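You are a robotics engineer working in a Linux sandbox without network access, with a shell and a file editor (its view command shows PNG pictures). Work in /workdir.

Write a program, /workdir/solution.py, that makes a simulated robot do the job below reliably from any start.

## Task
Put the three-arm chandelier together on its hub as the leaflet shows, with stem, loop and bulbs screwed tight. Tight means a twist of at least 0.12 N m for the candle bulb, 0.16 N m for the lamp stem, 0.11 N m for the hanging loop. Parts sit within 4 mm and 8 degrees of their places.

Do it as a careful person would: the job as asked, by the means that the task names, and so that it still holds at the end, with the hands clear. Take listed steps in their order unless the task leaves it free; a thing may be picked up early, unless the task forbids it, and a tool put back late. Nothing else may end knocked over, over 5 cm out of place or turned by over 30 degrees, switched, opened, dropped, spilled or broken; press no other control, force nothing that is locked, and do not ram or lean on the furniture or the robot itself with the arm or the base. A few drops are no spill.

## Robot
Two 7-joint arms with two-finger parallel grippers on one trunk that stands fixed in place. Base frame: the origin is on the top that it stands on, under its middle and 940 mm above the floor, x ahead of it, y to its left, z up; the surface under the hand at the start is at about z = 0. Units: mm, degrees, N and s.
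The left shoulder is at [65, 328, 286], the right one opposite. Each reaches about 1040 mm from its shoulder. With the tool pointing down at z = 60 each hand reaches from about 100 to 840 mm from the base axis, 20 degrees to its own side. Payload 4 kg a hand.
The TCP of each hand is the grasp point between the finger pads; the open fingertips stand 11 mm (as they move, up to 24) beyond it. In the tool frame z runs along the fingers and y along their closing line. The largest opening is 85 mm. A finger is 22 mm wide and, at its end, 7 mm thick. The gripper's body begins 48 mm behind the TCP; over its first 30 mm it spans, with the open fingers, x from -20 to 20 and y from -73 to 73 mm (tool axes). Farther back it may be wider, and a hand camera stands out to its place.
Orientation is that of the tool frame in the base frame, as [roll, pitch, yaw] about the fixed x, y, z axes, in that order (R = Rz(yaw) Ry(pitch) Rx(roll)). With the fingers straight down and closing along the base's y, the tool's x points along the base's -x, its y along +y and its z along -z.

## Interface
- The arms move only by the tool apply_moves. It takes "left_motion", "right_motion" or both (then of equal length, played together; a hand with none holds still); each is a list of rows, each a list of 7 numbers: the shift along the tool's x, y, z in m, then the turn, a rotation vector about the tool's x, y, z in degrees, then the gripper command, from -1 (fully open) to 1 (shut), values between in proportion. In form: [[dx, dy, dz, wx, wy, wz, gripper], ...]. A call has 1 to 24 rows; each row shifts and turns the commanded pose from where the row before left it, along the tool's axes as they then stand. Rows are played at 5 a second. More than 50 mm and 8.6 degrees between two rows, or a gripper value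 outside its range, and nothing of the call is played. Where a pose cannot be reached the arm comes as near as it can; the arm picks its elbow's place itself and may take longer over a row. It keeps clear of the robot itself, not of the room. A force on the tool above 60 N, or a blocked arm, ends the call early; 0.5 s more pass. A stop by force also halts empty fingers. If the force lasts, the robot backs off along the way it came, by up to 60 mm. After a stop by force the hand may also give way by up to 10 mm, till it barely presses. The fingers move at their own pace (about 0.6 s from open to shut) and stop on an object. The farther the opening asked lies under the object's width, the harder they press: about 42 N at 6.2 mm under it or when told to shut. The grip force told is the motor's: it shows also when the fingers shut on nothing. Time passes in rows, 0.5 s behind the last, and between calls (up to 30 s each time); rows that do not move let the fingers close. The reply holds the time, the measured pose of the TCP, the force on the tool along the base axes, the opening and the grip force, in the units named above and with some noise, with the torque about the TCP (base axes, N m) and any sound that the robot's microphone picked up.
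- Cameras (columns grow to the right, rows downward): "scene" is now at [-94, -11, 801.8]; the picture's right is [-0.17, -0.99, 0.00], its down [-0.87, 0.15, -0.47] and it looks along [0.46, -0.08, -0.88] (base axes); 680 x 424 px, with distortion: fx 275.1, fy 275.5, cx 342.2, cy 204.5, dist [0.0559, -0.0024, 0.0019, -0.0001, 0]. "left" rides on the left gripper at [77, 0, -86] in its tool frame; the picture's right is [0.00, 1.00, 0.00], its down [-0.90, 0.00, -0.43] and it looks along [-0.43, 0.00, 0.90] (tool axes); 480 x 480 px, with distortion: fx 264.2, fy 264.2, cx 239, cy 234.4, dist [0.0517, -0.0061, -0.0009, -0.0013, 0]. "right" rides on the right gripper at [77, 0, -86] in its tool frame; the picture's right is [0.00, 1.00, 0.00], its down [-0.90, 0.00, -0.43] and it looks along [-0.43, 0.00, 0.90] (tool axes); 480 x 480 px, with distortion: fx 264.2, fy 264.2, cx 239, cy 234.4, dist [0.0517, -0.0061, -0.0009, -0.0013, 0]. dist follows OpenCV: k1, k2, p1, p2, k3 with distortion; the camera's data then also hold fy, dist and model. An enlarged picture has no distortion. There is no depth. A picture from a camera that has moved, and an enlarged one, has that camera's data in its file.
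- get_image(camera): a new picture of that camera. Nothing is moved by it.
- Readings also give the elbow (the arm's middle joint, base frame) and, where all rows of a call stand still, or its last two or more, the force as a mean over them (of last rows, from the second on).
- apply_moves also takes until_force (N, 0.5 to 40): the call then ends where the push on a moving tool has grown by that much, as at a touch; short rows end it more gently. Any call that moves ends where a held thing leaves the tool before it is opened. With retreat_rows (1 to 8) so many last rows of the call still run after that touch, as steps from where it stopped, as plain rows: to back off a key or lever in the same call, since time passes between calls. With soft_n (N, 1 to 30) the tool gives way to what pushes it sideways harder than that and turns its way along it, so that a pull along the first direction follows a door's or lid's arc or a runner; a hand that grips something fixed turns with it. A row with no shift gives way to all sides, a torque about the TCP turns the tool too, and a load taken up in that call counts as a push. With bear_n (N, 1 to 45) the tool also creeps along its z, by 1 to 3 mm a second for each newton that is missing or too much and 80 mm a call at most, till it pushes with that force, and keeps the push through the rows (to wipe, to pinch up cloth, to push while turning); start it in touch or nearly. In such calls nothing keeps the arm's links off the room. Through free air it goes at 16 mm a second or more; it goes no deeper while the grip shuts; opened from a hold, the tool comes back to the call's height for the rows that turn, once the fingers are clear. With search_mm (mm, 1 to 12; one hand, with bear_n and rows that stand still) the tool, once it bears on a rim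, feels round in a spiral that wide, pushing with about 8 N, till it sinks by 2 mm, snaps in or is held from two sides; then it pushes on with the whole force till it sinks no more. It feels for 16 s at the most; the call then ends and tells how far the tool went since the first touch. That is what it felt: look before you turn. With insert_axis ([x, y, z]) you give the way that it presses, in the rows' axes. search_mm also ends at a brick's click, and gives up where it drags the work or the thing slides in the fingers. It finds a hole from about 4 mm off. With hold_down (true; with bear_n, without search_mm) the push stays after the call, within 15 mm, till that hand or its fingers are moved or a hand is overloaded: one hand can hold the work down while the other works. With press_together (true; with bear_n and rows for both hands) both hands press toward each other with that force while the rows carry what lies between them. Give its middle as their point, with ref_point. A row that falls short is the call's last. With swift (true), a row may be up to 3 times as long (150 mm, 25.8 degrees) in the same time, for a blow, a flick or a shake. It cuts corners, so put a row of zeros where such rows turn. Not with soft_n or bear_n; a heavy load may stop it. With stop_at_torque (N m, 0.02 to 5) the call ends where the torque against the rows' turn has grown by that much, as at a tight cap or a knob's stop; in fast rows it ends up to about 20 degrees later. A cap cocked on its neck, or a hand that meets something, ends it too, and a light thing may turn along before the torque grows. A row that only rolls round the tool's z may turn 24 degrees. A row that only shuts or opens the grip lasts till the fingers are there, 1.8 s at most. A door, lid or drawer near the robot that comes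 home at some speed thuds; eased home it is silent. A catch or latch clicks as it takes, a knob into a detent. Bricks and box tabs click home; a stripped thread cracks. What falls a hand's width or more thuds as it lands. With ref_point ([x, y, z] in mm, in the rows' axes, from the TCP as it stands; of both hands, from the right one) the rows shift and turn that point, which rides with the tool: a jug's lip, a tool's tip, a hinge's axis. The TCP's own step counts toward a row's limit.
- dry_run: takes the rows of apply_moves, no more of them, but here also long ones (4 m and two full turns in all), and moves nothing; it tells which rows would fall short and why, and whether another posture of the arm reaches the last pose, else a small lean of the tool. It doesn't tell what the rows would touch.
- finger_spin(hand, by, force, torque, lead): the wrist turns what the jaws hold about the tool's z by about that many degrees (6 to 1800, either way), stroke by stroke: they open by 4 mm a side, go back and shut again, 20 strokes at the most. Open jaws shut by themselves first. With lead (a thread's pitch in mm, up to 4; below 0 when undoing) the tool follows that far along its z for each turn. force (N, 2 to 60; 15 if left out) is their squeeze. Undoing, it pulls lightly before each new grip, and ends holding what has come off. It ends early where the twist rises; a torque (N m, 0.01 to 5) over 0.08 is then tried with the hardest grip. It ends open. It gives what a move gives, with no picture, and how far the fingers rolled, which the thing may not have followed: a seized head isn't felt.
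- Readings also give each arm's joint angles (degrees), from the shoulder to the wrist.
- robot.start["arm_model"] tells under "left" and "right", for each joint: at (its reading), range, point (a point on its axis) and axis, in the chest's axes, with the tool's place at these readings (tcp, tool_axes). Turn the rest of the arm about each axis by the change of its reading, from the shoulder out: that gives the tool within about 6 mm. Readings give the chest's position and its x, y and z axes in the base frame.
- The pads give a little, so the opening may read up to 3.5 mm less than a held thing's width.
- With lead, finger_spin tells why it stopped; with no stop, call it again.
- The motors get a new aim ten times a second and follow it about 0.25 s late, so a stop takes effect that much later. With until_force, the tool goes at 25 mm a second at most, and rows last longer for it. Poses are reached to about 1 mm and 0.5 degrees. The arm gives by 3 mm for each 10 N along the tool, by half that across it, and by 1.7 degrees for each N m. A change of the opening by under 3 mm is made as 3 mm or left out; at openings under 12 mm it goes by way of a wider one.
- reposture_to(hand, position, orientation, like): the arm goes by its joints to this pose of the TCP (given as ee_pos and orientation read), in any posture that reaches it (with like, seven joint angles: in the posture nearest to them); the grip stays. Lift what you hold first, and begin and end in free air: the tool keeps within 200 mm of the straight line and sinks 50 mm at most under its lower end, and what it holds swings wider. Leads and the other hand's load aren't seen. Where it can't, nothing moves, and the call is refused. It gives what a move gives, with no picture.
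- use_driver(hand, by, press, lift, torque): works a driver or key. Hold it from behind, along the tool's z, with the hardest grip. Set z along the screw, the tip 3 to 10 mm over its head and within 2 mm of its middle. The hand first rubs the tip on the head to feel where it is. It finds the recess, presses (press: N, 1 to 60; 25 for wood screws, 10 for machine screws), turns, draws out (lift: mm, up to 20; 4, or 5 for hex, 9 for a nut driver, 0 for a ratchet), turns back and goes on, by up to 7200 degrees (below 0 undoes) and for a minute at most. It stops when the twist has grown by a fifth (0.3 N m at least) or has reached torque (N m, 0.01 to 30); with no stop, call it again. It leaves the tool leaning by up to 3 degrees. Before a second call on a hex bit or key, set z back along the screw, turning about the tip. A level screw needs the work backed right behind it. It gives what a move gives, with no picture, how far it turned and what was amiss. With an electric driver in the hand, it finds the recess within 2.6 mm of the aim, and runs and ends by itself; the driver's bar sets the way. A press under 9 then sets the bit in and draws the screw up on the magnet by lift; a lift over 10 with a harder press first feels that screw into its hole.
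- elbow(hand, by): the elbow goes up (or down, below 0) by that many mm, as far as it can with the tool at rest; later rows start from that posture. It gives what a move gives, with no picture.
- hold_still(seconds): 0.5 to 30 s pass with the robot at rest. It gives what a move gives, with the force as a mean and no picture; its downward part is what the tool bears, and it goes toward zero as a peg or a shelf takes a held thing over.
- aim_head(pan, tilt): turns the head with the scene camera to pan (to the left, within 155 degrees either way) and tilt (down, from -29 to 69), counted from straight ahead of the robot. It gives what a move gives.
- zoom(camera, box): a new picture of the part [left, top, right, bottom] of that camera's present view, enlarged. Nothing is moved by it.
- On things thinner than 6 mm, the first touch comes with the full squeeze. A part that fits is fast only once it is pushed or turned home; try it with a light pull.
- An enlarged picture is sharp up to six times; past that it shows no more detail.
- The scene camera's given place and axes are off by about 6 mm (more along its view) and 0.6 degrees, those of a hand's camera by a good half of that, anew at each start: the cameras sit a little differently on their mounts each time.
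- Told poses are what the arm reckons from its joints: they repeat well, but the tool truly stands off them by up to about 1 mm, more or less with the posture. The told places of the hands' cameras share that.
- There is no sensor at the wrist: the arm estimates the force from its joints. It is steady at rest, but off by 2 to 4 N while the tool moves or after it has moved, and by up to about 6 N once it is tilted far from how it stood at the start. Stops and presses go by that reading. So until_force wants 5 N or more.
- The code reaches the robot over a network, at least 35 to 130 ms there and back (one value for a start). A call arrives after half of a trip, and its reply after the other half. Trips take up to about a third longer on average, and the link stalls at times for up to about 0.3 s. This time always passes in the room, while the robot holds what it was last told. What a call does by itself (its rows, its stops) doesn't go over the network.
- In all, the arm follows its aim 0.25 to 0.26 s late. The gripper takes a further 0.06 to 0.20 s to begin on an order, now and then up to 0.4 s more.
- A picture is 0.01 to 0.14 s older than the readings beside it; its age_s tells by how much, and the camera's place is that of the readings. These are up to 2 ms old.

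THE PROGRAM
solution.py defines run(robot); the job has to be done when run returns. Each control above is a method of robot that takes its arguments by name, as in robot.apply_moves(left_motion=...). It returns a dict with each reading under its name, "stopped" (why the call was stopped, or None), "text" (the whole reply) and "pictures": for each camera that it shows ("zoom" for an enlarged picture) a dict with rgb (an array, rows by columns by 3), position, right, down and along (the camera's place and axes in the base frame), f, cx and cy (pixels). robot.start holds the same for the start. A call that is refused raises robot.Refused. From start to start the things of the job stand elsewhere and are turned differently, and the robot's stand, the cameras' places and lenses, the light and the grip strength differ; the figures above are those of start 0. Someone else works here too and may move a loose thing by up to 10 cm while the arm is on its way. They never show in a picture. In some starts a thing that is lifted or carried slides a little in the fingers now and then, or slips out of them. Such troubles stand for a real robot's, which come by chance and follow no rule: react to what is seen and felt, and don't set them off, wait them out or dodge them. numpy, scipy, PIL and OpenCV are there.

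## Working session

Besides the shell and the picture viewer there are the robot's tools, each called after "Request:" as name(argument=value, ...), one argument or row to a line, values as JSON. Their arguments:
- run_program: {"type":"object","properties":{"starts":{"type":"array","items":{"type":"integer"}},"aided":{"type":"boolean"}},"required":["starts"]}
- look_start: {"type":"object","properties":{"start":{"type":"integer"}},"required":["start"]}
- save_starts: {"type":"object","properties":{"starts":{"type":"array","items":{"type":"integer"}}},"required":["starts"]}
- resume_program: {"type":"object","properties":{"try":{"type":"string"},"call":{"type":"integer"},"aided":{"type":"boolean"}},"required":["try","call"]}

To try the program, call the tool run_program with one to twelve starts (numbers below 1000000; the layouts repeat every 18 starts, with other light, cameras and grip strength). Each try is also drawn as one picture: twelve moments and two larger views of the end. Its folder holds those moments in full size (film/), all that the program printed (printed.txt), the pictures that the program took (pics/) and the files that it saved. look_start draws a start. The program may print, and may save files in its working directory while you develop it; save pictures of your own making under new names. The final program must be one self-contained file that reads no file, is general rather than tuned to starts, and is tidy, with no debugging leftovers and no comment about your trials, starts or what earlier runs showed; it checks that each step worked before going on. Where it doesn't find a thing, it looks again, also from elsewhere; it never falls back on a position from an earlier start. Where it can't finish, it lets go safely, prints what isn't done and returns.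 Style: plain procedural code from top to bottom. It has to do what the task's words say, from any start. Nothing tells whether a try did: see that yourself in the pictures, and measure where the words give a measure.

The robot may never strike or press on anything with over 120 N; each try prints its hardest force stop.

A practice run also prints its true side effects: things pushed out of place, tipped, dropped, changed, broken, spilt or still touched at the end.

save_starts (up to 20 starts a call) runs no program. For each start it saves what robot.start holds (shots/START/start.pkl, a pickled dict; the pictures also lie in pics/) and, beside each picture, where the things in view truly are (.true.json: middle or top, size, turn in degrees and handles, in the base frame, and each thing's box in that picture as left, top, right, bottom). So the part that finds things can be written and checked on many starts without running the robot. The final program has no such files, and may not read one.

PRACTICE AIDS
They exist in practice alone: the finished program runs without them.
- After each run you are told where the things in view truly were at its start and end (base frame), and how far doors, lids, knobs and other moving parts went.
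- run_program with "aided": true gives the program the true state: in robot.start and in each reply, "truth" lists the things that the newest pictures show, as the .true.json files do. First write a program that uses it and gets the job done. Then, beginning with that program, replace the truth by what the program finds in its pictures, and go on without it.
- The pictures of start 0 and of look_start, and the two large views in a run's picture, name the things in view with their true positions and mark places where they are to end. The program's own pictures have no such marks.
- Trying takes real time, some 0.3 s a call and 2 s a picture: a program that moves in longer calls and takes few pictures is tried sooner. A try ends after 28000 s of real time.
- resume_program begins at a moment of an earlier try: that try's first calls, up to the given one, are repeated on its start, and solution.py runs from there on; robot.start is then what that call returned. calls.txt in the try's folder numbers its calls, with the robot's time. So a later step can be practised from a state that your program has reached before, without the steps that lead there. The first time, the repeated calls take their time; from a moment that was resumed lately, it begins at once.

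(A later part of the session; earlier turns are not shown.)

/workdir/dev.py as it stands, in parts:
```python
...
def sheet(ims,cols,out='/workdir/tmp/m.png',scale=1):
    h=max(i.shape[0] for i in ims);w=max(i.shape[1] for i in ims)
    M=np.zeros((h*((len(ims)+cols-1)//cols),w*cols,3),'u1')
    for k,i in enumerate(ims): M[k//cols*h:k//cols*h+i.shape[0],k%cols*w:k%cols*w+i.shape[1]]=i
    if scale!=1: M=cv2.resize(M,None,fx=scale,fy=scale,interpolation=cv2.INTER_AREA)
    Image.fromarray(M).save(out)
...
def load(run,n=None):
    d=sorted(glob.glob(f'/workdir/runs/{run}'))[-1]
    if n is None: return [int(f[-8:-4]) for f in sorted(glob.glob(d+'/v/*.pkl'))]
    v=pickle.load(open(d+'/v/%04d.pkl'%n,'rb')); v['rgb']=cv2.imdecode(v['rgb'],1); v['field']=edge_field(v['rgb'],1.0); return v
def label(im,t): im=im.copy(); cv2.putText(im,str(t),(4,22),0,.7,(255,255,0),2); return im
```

Request:
run_program(
  starts=[0,2,3,4,5,6,7,8,9,10,11,12],
  aided=true,
)

```text
start 0: the program ran to its end; ended at 93 s after 101 calls; force stops 0; side effects: none; picture: runs/023_start0/film.png
truly, at the start (base frame, mm): lamp arm middle [188.0, 143.0, 14.0], turned 137.0 degrees; drip cup middle [163.0, -206.0, 12.0], turned 111.0 degrees; candle sleeve middle [171.0, -390.0, 23.0], turned -168.0 degrees; lamp arm middle [343.0, 225.0, 23.0], turned 49.0 degrees; drip cup middle [310.0, -196.0, 15.0], turned -92.0 degrees; candle sleeve middle [274.0, -131.0, 23.0], turned 148.0 degrees; lamp arm middle [601.0, 117.0, 10.0], turned 123.0 degrees; drip cup middle [389.0, -137.0, 12.0], turned 137.0 degrees; candle sleeve middle [557.0, -233.0, 13.0], turned -92.0 degrees; hub cover middle [421.0, 309.0, 17.0], turned -9.0 degrees; candle bulb middle [420.0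, -244.0, 26.0], turned -120.0 degrees; candle bulb middle [297.0, -286.0, 26.0], turned 93.0 degrees; candle bulb middle [504.0, -347.0, 26.0], turned -72.0 degrees; lamp stem middle [497.0, -161.0, 25.0], turned 115.0 degrees; hanging loop middle [441.0, -306.0, 17.0], turned -101.0 degrees; lamp hub middle [357.0, 2.0, 73.0], turned -92.0 degrees
truly, at the end (base frame, mm): lamp arm middle [188.0, 143.0, 14.0], turned 137.0 degrees; drip cup middle [163.0, -206.0, 12.0], turned 111.0 degrees; candle sleeve middle [171.0, -390.0, 23.0], turned -168.0 degrees; lamp arm middle [343.0, 225.0, 23.0], turned 49.0 degrees; drip cup middle [310.0, -196.0, 15.0], turned -92.0 degrees; candle sleeve middle [274.0, -131.0, 23.0], turned 148.0 degrees; lamp arm middle [601.0, 117.0, 10.0], turned 123.0 degrees; drip cup middle [389.0, -137.0, 12.0], turned 137.0 degrees; candle sleeve middle [557.0, -233.0, 13.0], turned -92.0 degrees; hub cover middle [421.0, 309.0, 17.0], turned -9.0 degrees; candle bulb middle [420.0, -244.0, 26.0], turned -120.0 degrees; candle bulb middle [297.0, -286.0, 26.0], turned 93.0 degrees; candle bulb middle [504.0, -347.0, 26.0], turned -72.0 degrees; lamp stem middle [497.0, -161.0, 25.0], turned 115.0 degrees; hanging loop middle [441.0, -306.0, 17.0], turned -101.0 degrees; lamp trim board middle [353.0, -265.0, 13.0], turned -92.0 degrees
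truly, parts that move: kettle lid turns from 0 (shut) to 82 (open) degrees: -0 at the start, -0 to -0 on the way, -0 at the end

start 2: the program ran to its end; ended at 100 s after 101 calls; force stops 0; side effects: none; picture: runs/023_start2/film.png
truly, at the start (base frame, mm): lamp arm middle [179.0, 266.0, 21.0], turned -131.0 degrees; drip cup middle [161.0, -134.0, 11.0], turned 118.0 degrees; candle sleeve middle [407.0, -242.0, 32.0], turned -43.0 degrees; lamp arm middle [397.0, 215.0, 23.0], turned -130.0 degrees; drip cup middle [248.0, -245.0, 15.0], turned 6.0 degrees; candle sleeve middle [336.0, -213.0, 32.0], turned 46.0 degrees; lamp arm middle [550.0, 248.0, 11.0], turned 99.0 degrees; drip cup middle [481.0, -157.0, 15.0], turned -169.0 degrees; candle sleeve middle [299.0, -130.0, 23.0], turned -123.0 degrees; hub cover middle [215.0, 124.0, 17.0], turned 25.0 degrees; candle bulb middle [250.0, -359.0, 26.0], turned 144.0 degrees; candle bulb middle [305.0, -344.0, 56.0], turned -92.0 degrees; candle bulb middle [512.0, -230.0, 26.0], turned -100.0 degrees; lamp stem middle [467.0, -367.0, 25.0], turned -179.0 degrees; hanging loop middle [367.0, -387.0, 13.0], turned 130.0 degrees; lamp hub middle [357.0, 2.0, 73.0], turned -92.0 degrees
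truly, at the end (base frame, mm): lamp arm middle [179.0, 266.0, 21.0], turned -131.0 degrees; drip cup middle [161.0, -134.0, 11.0], turned 118.0 degrees; candle sleeve middle [407.0, -242.0, 32.0], turned -43.0 degrees; lamp arm middle [397.0, 215.0, 23.0], turned -130.0 degrees; drip cup middle [248.0, -245.0, 15.0], turned 6.0 degrees; candle sleeve middle [336.0, -213.0, 32.0], turned 46.0 degrees; lamp arm middle [550.0, 248.0, 11.0], turned 99.0 degrees; drip cup middle [481.0, -157.0, 15.0], turned -169.0 degrees; candle sleeve middle [299.0, -130.0, 23.0], turned -123.0 degrees; hub cover middle [215.0, 124.0, 17.0], turned 25.0 degrees; candle bulb middle [250.0, -359.0, 26.0], turned 144.0 degrees; candle bulb middle [305.0, -344.0, 56.0], turned -92.0 degrees; candle bulb middle [512.0, -230.0, 26.0], turned -100.0 degrees; lamp stem middle [467.0, -367.0, 25.0], turned -179.0 degrees; hanging loop middle [367.0, -387.0, 13.0], turned 130.0 degrees; lamp trim board middle [353.0, -265.0, 13.0], turned -92.0 degrees
truly, parts that move: kettle lid turns from 0 (shut) to 82 (open) degrees: -0 at the start, -0 to -0 on the way, -0 at the end

start 3: the program ran to its end; ended at 93 s after 101 calls; force stops 0; side effects: none; picture: runs/023_start3/film.png
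truly, at the start (base frame, mm): lamp arm middle [460.0, -9.0, 16.0], turned 39.0 degrees; drip cup middle [178.0, -146.0, 15.0], turned -102.0 degrees; candle sleeve middle [541.0, -321.0, 23.0], turned 159.0 degrees; lamp arm middle [284.0, 260.0, 19.0], turned 70.0 degrees; drip cup middle [296.0, -133.0, 15.0], turned -164.0 degrees; candle sleeve middle [498.0, -235.0, 32.0], turned -84.0 degrees; lamp arm middle [374.0, 324.0, 22.0], turned -83.0 degrees; drip cup middle [449.0, -174.0, 15.0], turned 163.0 degrees; candle sleeve middle [335.0, -240.0, 32.0], turned 49.0 degrees; hub cover middle [211.0, 260.0, 17.0], turned -4.0 degrees; candle bulb middle [253.0, -228.0, 26.0], turned 27.0 degrees; candle bulb middle [401.0, -359.0, 26.0], turned -141.0 degrees; candle bulb middle [306.0, -325.0, 26.0], turned -155.0 degrees; lamp stem middle [229.0, -317.0, 24.0], turned -30.0 degrees; hanging loop middle [416.0, -298.0, 17.0], turned 47.0 degrees; lamp hub middle [357.0, 2.0, 73.0], turned -92.0 degrees
truly, at the end (base frame, mm): lamp arm middle [460.0, -9.0, 16.0], turned 39.0 degrees; drip cup middle [178.0, -146.0, 15.0], turned -102.0 degrees; candle sleeve middle [541.0, -321.0, 23.0], turned 159.0 degrees; lamp arm middle [284.0, 260.0, 19.0], turned 70.0 degrees; drip cup middle [296.0, -133.0, 15.0], turned -164.0 degrees; candle sleeve middle [498.0, -235.0, 32.0], turned -84.0 degrees; lamp arm middle [374.0, 324.0, 22.0], turned -83.0 degrees; drip cup middle [449.0, -174.0, 15.0], turned 163.0 degrees; candle sleeve middle [335.0, -240.0, 32.0], turned 49.0 degrees; hub cover middle [211.0, 260.0, 17.0], turned -4.0 degrees; candle bulb middle [253.0, -228.0, 26.0], turned 27.0 degrees; candle bulb middle [401.0, -359.0, 26.0], turned -141.0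 degrees; candle bulb middle [306.0, -325.0, 26.0], turned -155.0 degrees; lamp stem middle [229.0, -317.0, 24.0], turned -30.0 degrees; hanging loop middle [416.0, -298.0, 17.0], turned 47.0 degrees; lamp trim board middle [327.0, -241.0, 13.0], turned -101.0 degrees
truly, parts that move: kettle lid turns from 0 (shut) to 82 (open) degrees: -0 at the start, -0 to -0 on the way, -0 at the end

start 4: the program ran to its end; ended at 99 s after 101 calls; force stops 0; side effects: none; picture: runs/023_start4/film.png
truly, at the start (base frame, mm): lamp arm middle [365.0, 170.0, 19.0], turned -169.0 degrees; drip cup middle [216.0, -141.0, 15.0], turned 174.0 degrees; candle sleeve middle [498.0, -155.0, 32.0], turned -21.0 degrees; lamp arm middle [355.0, 410.0, 10.0], turned -20.0 degrees; drip cup middle [538.0, -283.0, 14.0], turned -180.0 degrees; candle sleeve middle [158.0, -275.0, 23.0], turned 66.0 degrees; lamp arm middle [545.0, 174.0, 15.0], turned 177.0 degrees; drip cup middle [436.0, -351.0, 15.0], turned -65.0 degrees; candle sleeve middle [336.0, -103.0, 13.0], turned -4.0 degrees; hub cover middle [271.0, 119.0, 17.0], turned 10.0 degrees; candle bulb middle [278.0, -293.0, 26.0], turned -42.0 degrees; candle bulb middle [342.0, -218.0, 26.0], turned 17.0 degrees; candle bulb middle [378.0, -401.0, 17.0], turned -79.0 degrees; lamp stem middle [533.0, -212.0, 25.0], turned -42.0 degrees; hanging loop middle [335.0, -317.0, 17.0], turned 51.0 degrees; lamp hub middle [357.0, 2.0, 73.0], turned -92.0 degrees
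truly, at the end (base frame, mm): lamp arm middle [365.0, 170.0, 19.0], turned -169.0 degrees; drip cup middle [216.0, -141.0, 15.0], turned 174.0 degrees; candle sleeve middle [498.0, -155.0, 32.0], turned -21.0 degrees; lamp arm middle [355.0, 410.0, 10.0], turned -20.0 degrees; drip cup middle [538.0, -283.0, 14.0], turned -180.0 degrees; candle sleeve middle [158.0, -275.0, 23.0], turned 66.0 degrees; lamp arm middle [545.0, 174.0, 15.0], turned 177.0 degrees; drip cup middle [436.0, -351.0, 15.0], turned -65.0 degrees; candle sleeve middle [336.0, -103.0, 13.0], turned -4.0 degrees; hub cover middle [271.0, 119.0, 17.0], turned 10.0 degrees; candle bulb middle [278.0, -293.0, 26.0], turned -42.0 degrees; candle bulb middle [342.0, -218.0, 26.0], turned 17.0 degrees; candle bulb middle [378.0, -401.0, 17.0], turned -79.0 degrees; lamp stem middle [533.0, -212.0, 25.0], turned -42.0 degrees; hanging loop middle [335.0, -317.0, 17.0], turned 51.0 degrees; lamp trim board middle [353.0, -265.0, 13.0], turned -92.0 degrees
truly, parts that move: kettle lid turns from 0 (shut) to 82 (open) degrees: -0 at the start, -0 to -0 on the way, -0 at the end

start 5: the program ran to its end; ended at 95 s after 101 calls; force stops 0; side effects: none; picture: runs/023_start5/film.png
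truly, at the start (base frame, mm): lamp arm middle [171.0, 186.0, 13.0], turned 64.0 degrees; drip cup middle [244.0, -272.0, 15.0], turned -68.0 degrees; candle sleeve middle [365.0, -364.0, 32.0], turned -31.0 degrees; lamp arm middle [371.0, 300.0, 60.0], turned -90.0 degrees; drip cup middle [305.0, -172.0, 15.0], turned -65.0 degrees; candle sleeve middle [239.0, -152.0, 32.0], turned -90.0 degrees; lamp arm middle [484.0, 358.0, 18.0], turned 140.0 degrees; drip cup middle [385.0, -141.0, 13.0], turned 169.0 degrees; candle sleeve middle [528.0, -222.0, 32.0], turned 106.0 degrees; hub cover middle [383.0, 146.0, 17.0], turned 75.0 degrees; candle bulb middle [160.0, -139.0, 17.0], turned -164.0 degrees; candle bulb middle [427.0, -352.0, 26.0], turned -173.0 degrees; candle bulb middle [547.0, -304.0, 17.0], turned 155.0 degrees; lamp stem middle [445.0, -241.0, 25.0], turned 150.0 degrees; hanging loop middle [272.0, -364.0, 17.0], turned -135.0 degrees; lamp hub middle [357.0, 2.0, 73.0], turned -92.0 degrees
truly, at the end (base frame, mm): lamp arm middle [171.0, 186.0, 13.0], turned 64.0 degrees; drip cup middle [244.0, -272.0, 15.0], turned -68.0 degrees; candle sleeve middle [365.0, -364.0, 32.0], turned -31.0 degrees; lamp arm middle [371.0, 300.0, 60.0], turned -90.0 degrees; drip cup middle [305.0, -172.0, 15.0], turned -65.0 degrees; candle sleeve middle [239.0, -152.0, 32.0], turned -90.0 degrees; lamp arm middle [484.0, 358.0, 18.0], turned 140.0 degrees; drip cup middle [385.0, -141.0, 13.0], turned 169.0 degrees; candle sleeve middle [528.0, -222.0, 32.0], turned 106.0 degrees; hub cover middle [383.0, 146.0, 17.0], turned 75.0 degrees; candle bulb middle [160.0, -139.0, 17.0], turned -164.0 degrees; candle bulb middle [427.0, -352.0, 26.0], turned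 -173.0 degrees; candle bulb middle [547.0, -304.0, 17.0], turned 155.0 degrees; lamp stem middle [445.0, -241.0, 25.0], turned 150.0 degrees; hanging loop middle [272.0, -364.0, 17.0], turned -135.0 degrees; lamp arm board middle [371.0, 265.0, 20.0], turned -90.0 degrees
truly, parts that move: kettle lid turns from 0 (shut) to 82 (open) degrees: -0 at the start, -0 to -0 on the way, -0 at the end

start 6: the program ran to its end; ended at 94 s after 101 calls; force stops 0; side effects: none; picture: runs/023_start6/film.png
truly, at the start (base frame, mm): lamp arm middle [148.0, 390.0, 10.0], turned 42.0 degrees; drip cup middle [477.0, -299.0, 15.0], turned -157.0 degrees; candle sleeve middle [177.0, -274.0, 32.0], turned 8.0 degrees; lamp arm middle [374.0, 125.0, 17.0], turned -175.0 degrees; drip cup middle [310.0, -196.0, 15.0], turned -92.0 degrees; candle sleeve middle [242.0, -219.0, 32.0], turned -105.0 degrees; lamp arm middle [365.0, 342.0, 23.0], turned 46.0 degrees; drip cup middle [167.0, -127.0, 11.0], turned 89.0 degrees; candle sleeve middle [242.0, -366.0, 32.0], turned -80.0 degrees; hub cover middle [211.0, 125.0, 15.0], turned 166.0 degrees; candle bulb middle [255.0, -307.0, 26.0], turned 36.0 degrees; candle bulb middle [340.0, -348.0, 34.0], turned -32.0 degrees; candle bulb middle [467.0, -410.0, 17.0], turned -27.0 degrees; lamp stem middle [446.0, -179.0, 25.0], turned 29.0 degrees; hanging loop middle [514.0, -220.0, 17.0], turned 147.0 degrees; lamp hub middle [357.0, 2.0, 73.0], turned -92.0 degrees
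truly, at the end (base frame, mm): lamp arm middle [148.0, 390.0, 10.0], turned 42.0 degrees; drip cup middle [477.0, -299.0, 15.0], turned -157.0 degrees; candle sleeve middle [177.0, -274.0, 32.0], turned 8.0 degrees; lamp arm middle [374.0, 125.0, 17.0], turned -175.0 degrees; drip cup middle [310.0, -196.0, 15.0], turned -92.0 degrees; candle sleeve middle [242.0, -219.0, 32.0], turned -105.0 degrees; lamp arm middle [365.0, 342.0, 23.0], turned 46.0 degrees; drip cup middle [167.0, -127.0, 11.0], turned 89.0 degrees; candle sleeve middle [242.0, -366.0, 32.0], turned -80.0 degrees; hub cover middle [211.0, 125.0, 15.0], turned 166.0 degrees; candle bulb middle [255.0, -307.0, 26.0], turned 36.0 degrees; candle bulb middle [340.0, -348.0, 34.0], turned -32.0 degrees; candle bulb middle [467.0, -410.0, 17.0], turned -27.0 degrees; lamp stem middle [446.0, -179.0, 25.0], turned 29.0 degrees; hanging loop middle [514.0, -220.0, 17.0], turned 147.0 degrees; lamp arm board middle [349.0, 263.0, 20.0], turned -91.0 degrees
truly, parts that move: kettle lid turns from 0 (shut) to 82 (open) degrees: -0 at the start, -0 to -0 on the way, -0 at the end

start 7: the program ran to its end; ended at 97 s after 101 calls; force stops 0; side effects: none; picture: runs/023_start7/film.png
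truly, at the start (base frame, mm): lamp arm middle [323.0, 224.0, 19.0], turned -10.0 degrees; drip cup middle [219.0, -153.0, 15.0], turned 93.0 degrees; candle sleeve middle [393.0, -275.0, 32.0], turned 131.0 degrees; lamp arm middle [137.0, 365.0, 13.0], turned -63.0 degrees; drip cup middle [399.0, -143.0, 14.0], turned 97.0 degrees; candle sleeve middle [472.0, -111.0, 13.0], turned -178.0 degrees; lamp arm middle [439.0, 175.0, 19.0], turned 58.0 degrees; drip cup middle [335.0, -266.0, 15.0], turned -179.0 degrees; candle sleeve middle [556.0, -255.0, 13.0], turned -92.0 degrees; hub cover middle [201.0, 214.0, 17.0], turned 96.0 degrees; candle bulb middle [136.0, -253.0, 17.0], turned 132.0 degrees; candle bulb middle [466.0, -312.0, 26.0], turned 122.0 degrees; candle bulb middle [516.0, -123.0, 17.0], turned 152.0 degrees; lamp stem middle [349.0, -397.0, 17.0], turned -94.0 degrees; hanging loop middle [530.0, -311.0, 13.0], turned -134.0 degrees; lamp hub middle [357.0, 2.0, 73.0], turned -92.0 degrees
truly, at the end (base frame, mm): lamp arm middle [323.0, 224.0, 19.0], turned -10.0 degrees; drip cup middle [219.0, -153.0, 15.0], turned 93.0 degrees; candle sleeve middle [393.0, -275.0, 32.0], turned 131.0 degrees; lamp arm middle [137.0, 365.0, 13.0], turned -63.0 degrees; drip cup middle [399.0, -143.0, 14.0], turned 97.0 degrees; candle sleeve middle [472.0, -111.0, 13.0], turned -178.0 degrees; lamp arm middle [439.0, 175.0, 19.0], turned 58.0 degrees; drip cup middle [335.0, -266.0, 15.0], turned -179.0 degrees; candle sleeve middle [556.0, -255.0, 13.0], turned -92.0 degrees; hub cover middle [201.0, 214.0, 17.0], turned 96.0 degrees; candle bulb middle [136.0, -253.0, 17.0], turned 132.0 degrees; candle bulb middle [466.0, -312.0, 26.0], turned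 122.0 degrees; candle bulb middle [516.0, -123.0, 17.0], turned 152.0 degrees; lamp stem middle [349.0, -397.0, 17.0], turned -94.0 degrees; hanging loop middle [530.0, -311.0, 13.0], turned -134.0 degrees; lamp trim board middle [353.0, -265.0, 13.0], turned -92.0 degrees
truly, parts that move: kettle lid turns from 0 (shut) to 82 (open) degrees: -0 at the start, -0 to -0 on the way, -0 at the end

start 8: the program ran to its end; ended at 95 s after 101 calls; force stops 0; side effects: none; picture: runs/023_start8/film.png
truly, at the start (base frame, mm): lamp arm middle [107.0, 56.0, 10.0], turned 81.0 degrees; drip cup middle [412.0, -385.0, 15.0], turned -142.0 degrees; candle sleeve middle [241.0, -354.0, 32.0], turned 133.0 degrees; lamp arm middle [365.0, 186.0, 60.0], turned -88.0 degrees; drip cup middle [316.0, -267.0, 15.0], turned 139.0 degrees; candle sleeve middle [342.0, -494.0, 23.0], turned -15.0 degrees; lamp arm middle [470.0, 190.0, 60.0], turned -88.0 degrees; drip cup middle [403.0, -253.0, 15.0], turned -85.0 degrees; candle sleeve middle [526.0, -289.0, 32.0], turned 178.0 degrees; hub cover middle [445.0, 65.0, 17.0], turned -157.0 degrees; candle bulb middle [148.0, -401.0, 18.0], turned 108.0 degrees; candle bulb middle [304.0, -385.0, 26.0], turned 87.0 degrees; candle bulb middle [429.0, -515.0, 17.0], turned -61.0 degrees; lamp stem middle [514.0, -451.0, 25.0], turned 45.0 degrees; hanging loop middle [546.0, -387.0, 12.0], turned 99.0 degrees; lamp hub middle [357.0, -98.0, 73.0], turned -92.0 degrees
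truly, at the end (base frame, mm): lamp arm middle [107.0, 56.0, 10.0], turned 81.0 degrees; drip cup middle [412.0, -385.0, 15.0], turned -142.0 degrees; candle sleeve middle [241.0, -354.0, 32.0], turned 133.0 degrees; lamp arm middle [365.0, 186.0, 60.0], turned -88.0 degrees; drip cup middle [316.0, -267.0, 15.0], turned 139.0 degrees; candle sleeve middle [342.0, -494.0, 23.0], turned -15.0 degrees; lamp arm middle [470.0, 190.0, 60.0], turned -88.0 degrees; drip cup middle [403.0, -253.0, 15.0], turned -85.0 degrees; candle sleeve middle [526.0, -289.0, 32.0], turned 178.0 degrees; hub cover middle [445.0, 65.0, 17.0], turned -157.0 degrees; candle bulb middle [148.0, -401.0, 18.0], turned 108.0 degrees; candle bulb middle [304.0, -385.0, 26.0], turned 87.0 degrees; candle bulb middle [429.0, -515.0, 17.0], turned -61.0 degrees; lamp stem middle [514.0, -451.0, 25.0], turned 45.0 degrees; hanging loop middle [546.0, -387.0, 12.0], turned 99.0 degrees; lamp trim board middle [348.0, -362.0, 13.0], turned -91.0 degrees
truly, parts that move: kettle lid turns from 0 (shut) to 82 (open) degrees: -0 at the start, -0 to -0 on the way, -0 at the end

start 9: the program ran to its end; ended at 91 s after 101 calls; force stops 0; side effects: none; picture: runs/023_start9/film.png
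truly, at the start (base frame, mm): lamp arm middle [202.0, 141.0, 19.0], turned 121.0 degrees; drip cup middle [201.0, -335.0, 15.0], turned 101.0 degrees; lamp arm middle [334.0, 108.0, 19.0], turned 144.0 degrees; drip cup middle [459.0, -464.0, 15.0], turned 87.0 degrees; candle sleeve middle [342.0, -354.0, 32.0], turned -24.0 degrees; lamp arm middle [190.0, 202.0, 19.0], turned -71.0 degrees; drip cup middle [398.0, -280.0, 15.0], turned -5.0 degrees; candle sleeve middle [265.0, -383.0, 32.0], turned 165.0 degrees; hub cover middle [530.0, 18.0, 17.0], turned -173.0 degrees; candle bulb middle [249.0, -470.0, 26.0], turned 122.0 degrees; candle bulb middle [397.0, -410.0, 26.0], turned 103.0 degrees; candle bulb middle [275.0, -284.0, 26.0], turned 7.0 degrees; lamp stem middle [448.0, -194.0, 16.0], turned -59.0 degrees; hanging loop middle [523.0, -441.0, 16.0], turned -132.0 degrees; lamp hub middle [357.0, -98.0, 73.0], turned -92.0 degrees; lamp arm board middle [364.0, 138.0, 20.0], turned -89.0 degrees
truly, at the end (base frame, mm): lamp arm middle [202.0, 141.0, 19.0], turned 121.0 degrees; drip cup middle [201.0, -335.0, 15.0], turned 101.0 degrees; lamp arm middle [334.0, 108.0, 19.0], turned 144.0 degrees; drip cup middle [459.0, -464.0, 15.0], turned 87.0 degrees; candle sleeve middle [342.0, -354.0, 32.0], turned -24.0 degrees; lamp arm middle [190.0, 202.0, 19.0], turned -71.0 degrees; drip cup middle [398.0, -280.0, 15.0], turned -5.0 degrees; candle sleeve middle [265.0, -383.0, 32.0], turned 165.0 degrees; hub cover middle [530.0, 18.0, 17.0], turned -173.0 degrees; candle bulb middle [249.0, -470.0, 26.0], turned 122.0 degrees; candle bulb middle [397.0, -410.0, 26.0], turned 103.0 degrees; candle bulb middle [275.0, -284.0, 26.0], turned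 7.0 degrees; lamp stem middle [448.0, -194.0, 16.0], turned -59.0 degrees; hanging loop middle [523.0, -441.0, 16.0], turned -132.0 degrees; lamp trim board middle [356.0, -371.0, 13.0], turned -93.0 degrees; lamp arm board middle [364.0, 138.0, 20.0], turned -89.0 degrees
truly, parts that move: kettle lid turns from 0 (shut) to 82 (open) degrees: -0 at the start, -0 to -0 on the way, -0 at the end

start 10: the program ran to its end; ended at 89 s after 101 calls; force stops 0; side effects: none; picture: runs/023_start10/film.png
truly, at the start (base frame, mm): lamp arm middle [110.0, 240.0, 10.0], turned -76.0 degrees; drip cup middle [227.0, -229.0, 12.0], turned -26.0 degrees; candle sleeve middle [201.0, -298.0, 32.0], turned -71.0 degrees; lamp arm middle [583.0, 55.0, 13.0], turned 143.0 degrees; drip cup middle [330.0, -314.0, 15.0], turned 81.0 degrees; candle sleeve middle [558.0, -318.0, 13.0], turned -93.0 degrees; lamp arm middle [481.0, 254.0, 19.0], turned 179.0 degrees; drip cup middle [410.0, -358.0, 15.0], turned 132.0 degrees; hub cover middle [404.0, 149.0, 17.0], turned -88.0 degrees; candle bulb middle [219.0, -381.0, 26.0], turned -82.0 degrees; candle bulb middle [209.0, -466.0, 52.0], turned 128.0 degrees; candle bulb middle [401.0, -261.0, 26.0], turned -41.0 degrees; lamp stem middle [442.0, -448.0, 25.0], turned -10.0 degrees; hanging loop middle [512.0, -415.0, 17.0], turned -136.0 degrees; lamp hub middle [357.0, -98.0, 73.0], turned -92.0 degrees; tumbler middle [482.0, 358.0, 46.0], turned -92.0 degrees
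truly, at the end (base frame, mm): lamp arm middle [110.0, 240.0, 10.0], turned -76.0 degrees; drip cup middle [227.0, -229.0, 12.0], turned -26.0 degrees; candle sleeve middle [201.0, -298.0, 32.0], turned -71.0 degrees; lamp arm middle [583.0, 55.0, 13.0], turned 143.0 degrees; drip cup middle [330.0, -314.0, 15.0], turned 81.0 degrees; candle sleeve middle [558.0, -318.0, 13.0], turned -93.0 degrees; lamp arm middle [481.0, 254.0, 19.0], turned 179.0 degrees; drip cup middle [410.0, -358.0, 15.0], turned 132.0 degrees; hub cover middle [404.0, 149.0, 17.0], turned -88.0 degrees; candle bulb middle [219.0, -381.0, 26.0], turned -82.0 degrees; candle bulb middle [209.0, -466.0, 52.0], turned 128.0 degrees; candle bulb middle [401.0, -261.0, 26.0], turned -41.0 degrees; lamp stem middle [442.0, -448.0, 25.0], turned -10.0 degrees; hanging loop middle [512.0, -415.0, 17.0], turned -136.0 degrees; lamp trim board middle [353.0, -365.0, 13.0], turned -92.0 degrees; lamp arm board middle [367.0, 155.0, 20.0], turned -92.0 degrees
truly, parts that move: kettle lid turns from 0 (shut) to 82 (open) degrees: -0 at the start, -0 to -0 on the way, -0 at the end

start 11: the program ran to its end; ended at 95 s after 101 calls; force stops 0; side effects: none; picture: runs/023_start11/film.png
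truly, at the start (base frame, mm): lamp arm middle [200.0, 220.0, 19.0], turned 105.0 degrees; drip cup middle [219.0, -189.0, 15.0], turned -94.0 degrees; candle sleeve middle [314.0, -379.0, 32.0], turned -50.0 degrees; lamp arm middle [445.0, 299.0, 23.0], turned 96.0 degrees; drip cup middle [380.0, -185.0, 15.0], turned 88.0 degrees; candle sleeve middle [202.0, -269.0, 32.0], turned 55.0 degrees; lamp arm middle [351.0, 110.0, 17.0], turned 153.0 degrees; drip cup middle [310.0, -273.0, 15.0], turned -169.0 degrees; candle sleeve middle [482.0, -380.0, 32.0], turned -90.0 degrees; hub cover middle [189.0, 118.0, 14.0], turned 140.0 degrees; candle bulb middle [294.0, -113.0, 17.0], turned 176.0 degrees; candle bulb middle [397.0, -296.0, 27.0], turned 138.0 degrees; candle bulb middle [173.0, -351.0, 26.0], turned 159.0 degrees; lamp stem middle [514.0, -259.0, 25.0], turned -131.0 degrees; hanging loop middle [527.0, -160.0, 13.0], turned 96.0 degrees; lamp hub middle [357.0, 2.0, 73.0], turned -92.0 degrees
truly, at the end (base frame, mm): lamp arm middle [200.0, 220.0, 19.0], turned 105.0 degrees; drip cup middle [219.0, -189.0, 15.0], turned -94.0 degrees; candle sleeve middle [314.0, -379.0, 32.0], turned -50.0 degrees; lamp arm middle [445.0, 299.0, 23.0], turned 96.0 degrees; drip cup middle [380.0, -185.0, 15.0], turned 88.0 degrees; candle sleeve middle [202.0, -269.0, 32.0], turned 55.0 degrees; lamp arm middle [351.0, 110.0, 17.0], turned 153.0 degrees; drip cup middle [310.0, -273.0, 15.0], turned -169.0 degrees; candle sleeve middle [482.0, -380.0, 32.0], turned -90.0 degrees; hub cover middle [189.0, 118.0, 14.0], turned 140.0 degrees; candle bulb middle [294.0, -113.0, 17.0], turned 176.0 degrees; candle bulb middle [397.0, -296.0, 27.0], turned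 138.0 degrees; candle bulb middle [173.0, -351.0, 26.0], turned 159.0 degrees; lamp stem middle [514.0, -259.0, 25.0], turned -131.0 degrees; hanging loop middle [527.0, -160.0, 13.0], turned 96.0 degrees; lamp trim board middle [349.0, -266.0, 13.0], turned -94.0 degrees
truly, parts that move: kettle lid turns from 0 (shut) to 82 (open) degrees: -0 at the start, -0 to -0 on the way, -0 at the end

start 12: the program ran to its end; ended at 100 s after 101 calls; force stops 0; side effects: none; picture: runs/023_start12/film.png
truly, at the start (base frame, mm): lamp arm middle [352.0, 298.0, 19.0], turned 109.0 degrees; drip cup middle [191.0, -138.0, 14.0], turned 138.0 degrees; candle sleeve middle [176.0, -281.0, 32.0], turned 163.0 degrees; lamp arm middle [468.0, 232.0, 19.0], turned 100.0 degrees; drip cup middle [282.0, -214.0, 15.0], turned 15.0 degrees; candle sleeve middle [270.0, -101.0, 13.0], turned 178.0 degrees; lamp arm middle [598.0, 207.0, 12.0], turned 125.0 degrees; drip cup middle [422.0, -178.0, 15.0], turned 68.0 degrees; candle sleeve middle [525.0, -249.0, 32.0], turned -17.0 degrees; hub cover middle [193.0, 193.0, 17.0], turned 165.0 degrees; candle bulb middle [265.0, -373.0, 26.0], turned 37.0 degrees; candle bulb middle [439.0, -368.0, 26.0], turned -84.0 degrees; candle bulb middle [355.0, -346.0, 26.0], turned -40.0 degrees; lamp stem middle [528.0, -319.0, 25.0], turned -70.0 degrees; hanging loop middle [178.0, -368.0, 15.0], turned 51.0 degrees; lamp hub middle [357.0, 2.0, 73.0], turned -92.0 degrees
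truly, at the end (base frame, mm): lamp arm middle [352.0, 298.0, 19.0], turned 109.0 degrees; drip cup middle [191.0, -138.0, 14.0], turned 138.0 degrees; candle sleeve middle [176.0, -281.0, 32.0], turned 163.0 degrees; lamp arm middle [468.0, 232.0, 19.0], turned 100.0 degrees; drip cup middle [282.0, -214.0, 15.0], turned 15.0 degrees; candle sleeve middle [270.0, -101.0, 13.0], turned 178.0 degrees; lamp arm middle [598.0, 207.0, 12.0], turned 125.0 degrees; drip cup middle [422.0, -178.0, 15.0], turned 68.0 degrees; candle sleeve middle [525.0, -249.0, 32.0], turned -17.0 degrees; hub cover middle [193.0, 193.0, 17.0], turned 165.0 degrees; candle bulb middle [265.0, -373.0, 26.0], turned 37.0 degrees; candle bulb middle [439.0, -368.0, 26.0], turned -84.0 degrees; candle bulb middle [355.0, -346.0, 26.0], turned -40.0 degrees; lamp stem middle [528.0, -319.0, 25.0], turned -70.0 degrees; hanging loop middle [178.0, -368.0, 15.0], turned 51.0 degrees; lamp trim board middle [353.0, -265.0, 13.0], turned -92.0 degrees
truly, parts that move: kettle lid turns from 0 (shut) to 82 (open) degrees: -0 at the start, -0 to -0 on the way, -0 at the end
```

```bash
cd /workdir; grep -c "NO WAY" runs/023_*/log.txt; python3 - <<'EOF'
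exec(open('dev.py').read())
ims=[]
for s in (0,2,3,4,5,6,7,8,9,10,11,12):
    r='023_start%d'%s; V=[load(r,n) for n in load(r)]; W=[v for v in V if v['camera']!='scene' and v['f']<300]
    ims+= [label(W[1]['rgb'][90:330,70:410],s),label(W[3]['rgb'][60:300,70:410],s)]
sheet(ims,6,scale=1)
EOF
```

```text
runs/023_start0/log.txt:0
runs/023_start10/log.txt:0
runs/023_start11/log.txt:0
runs/023_start12/log.txt:0
runs/023_start2/log.txt:0
runs/023_start3/log.txt:0
runs/023_start4/log.txt:0
runs/023_start5/log.txt:0
runs/023_start6/log.txt:0
runs/023_start7/log.txt:0
runs/023_start8/log.txt:0
runs/023_start9/log.txt:0
```

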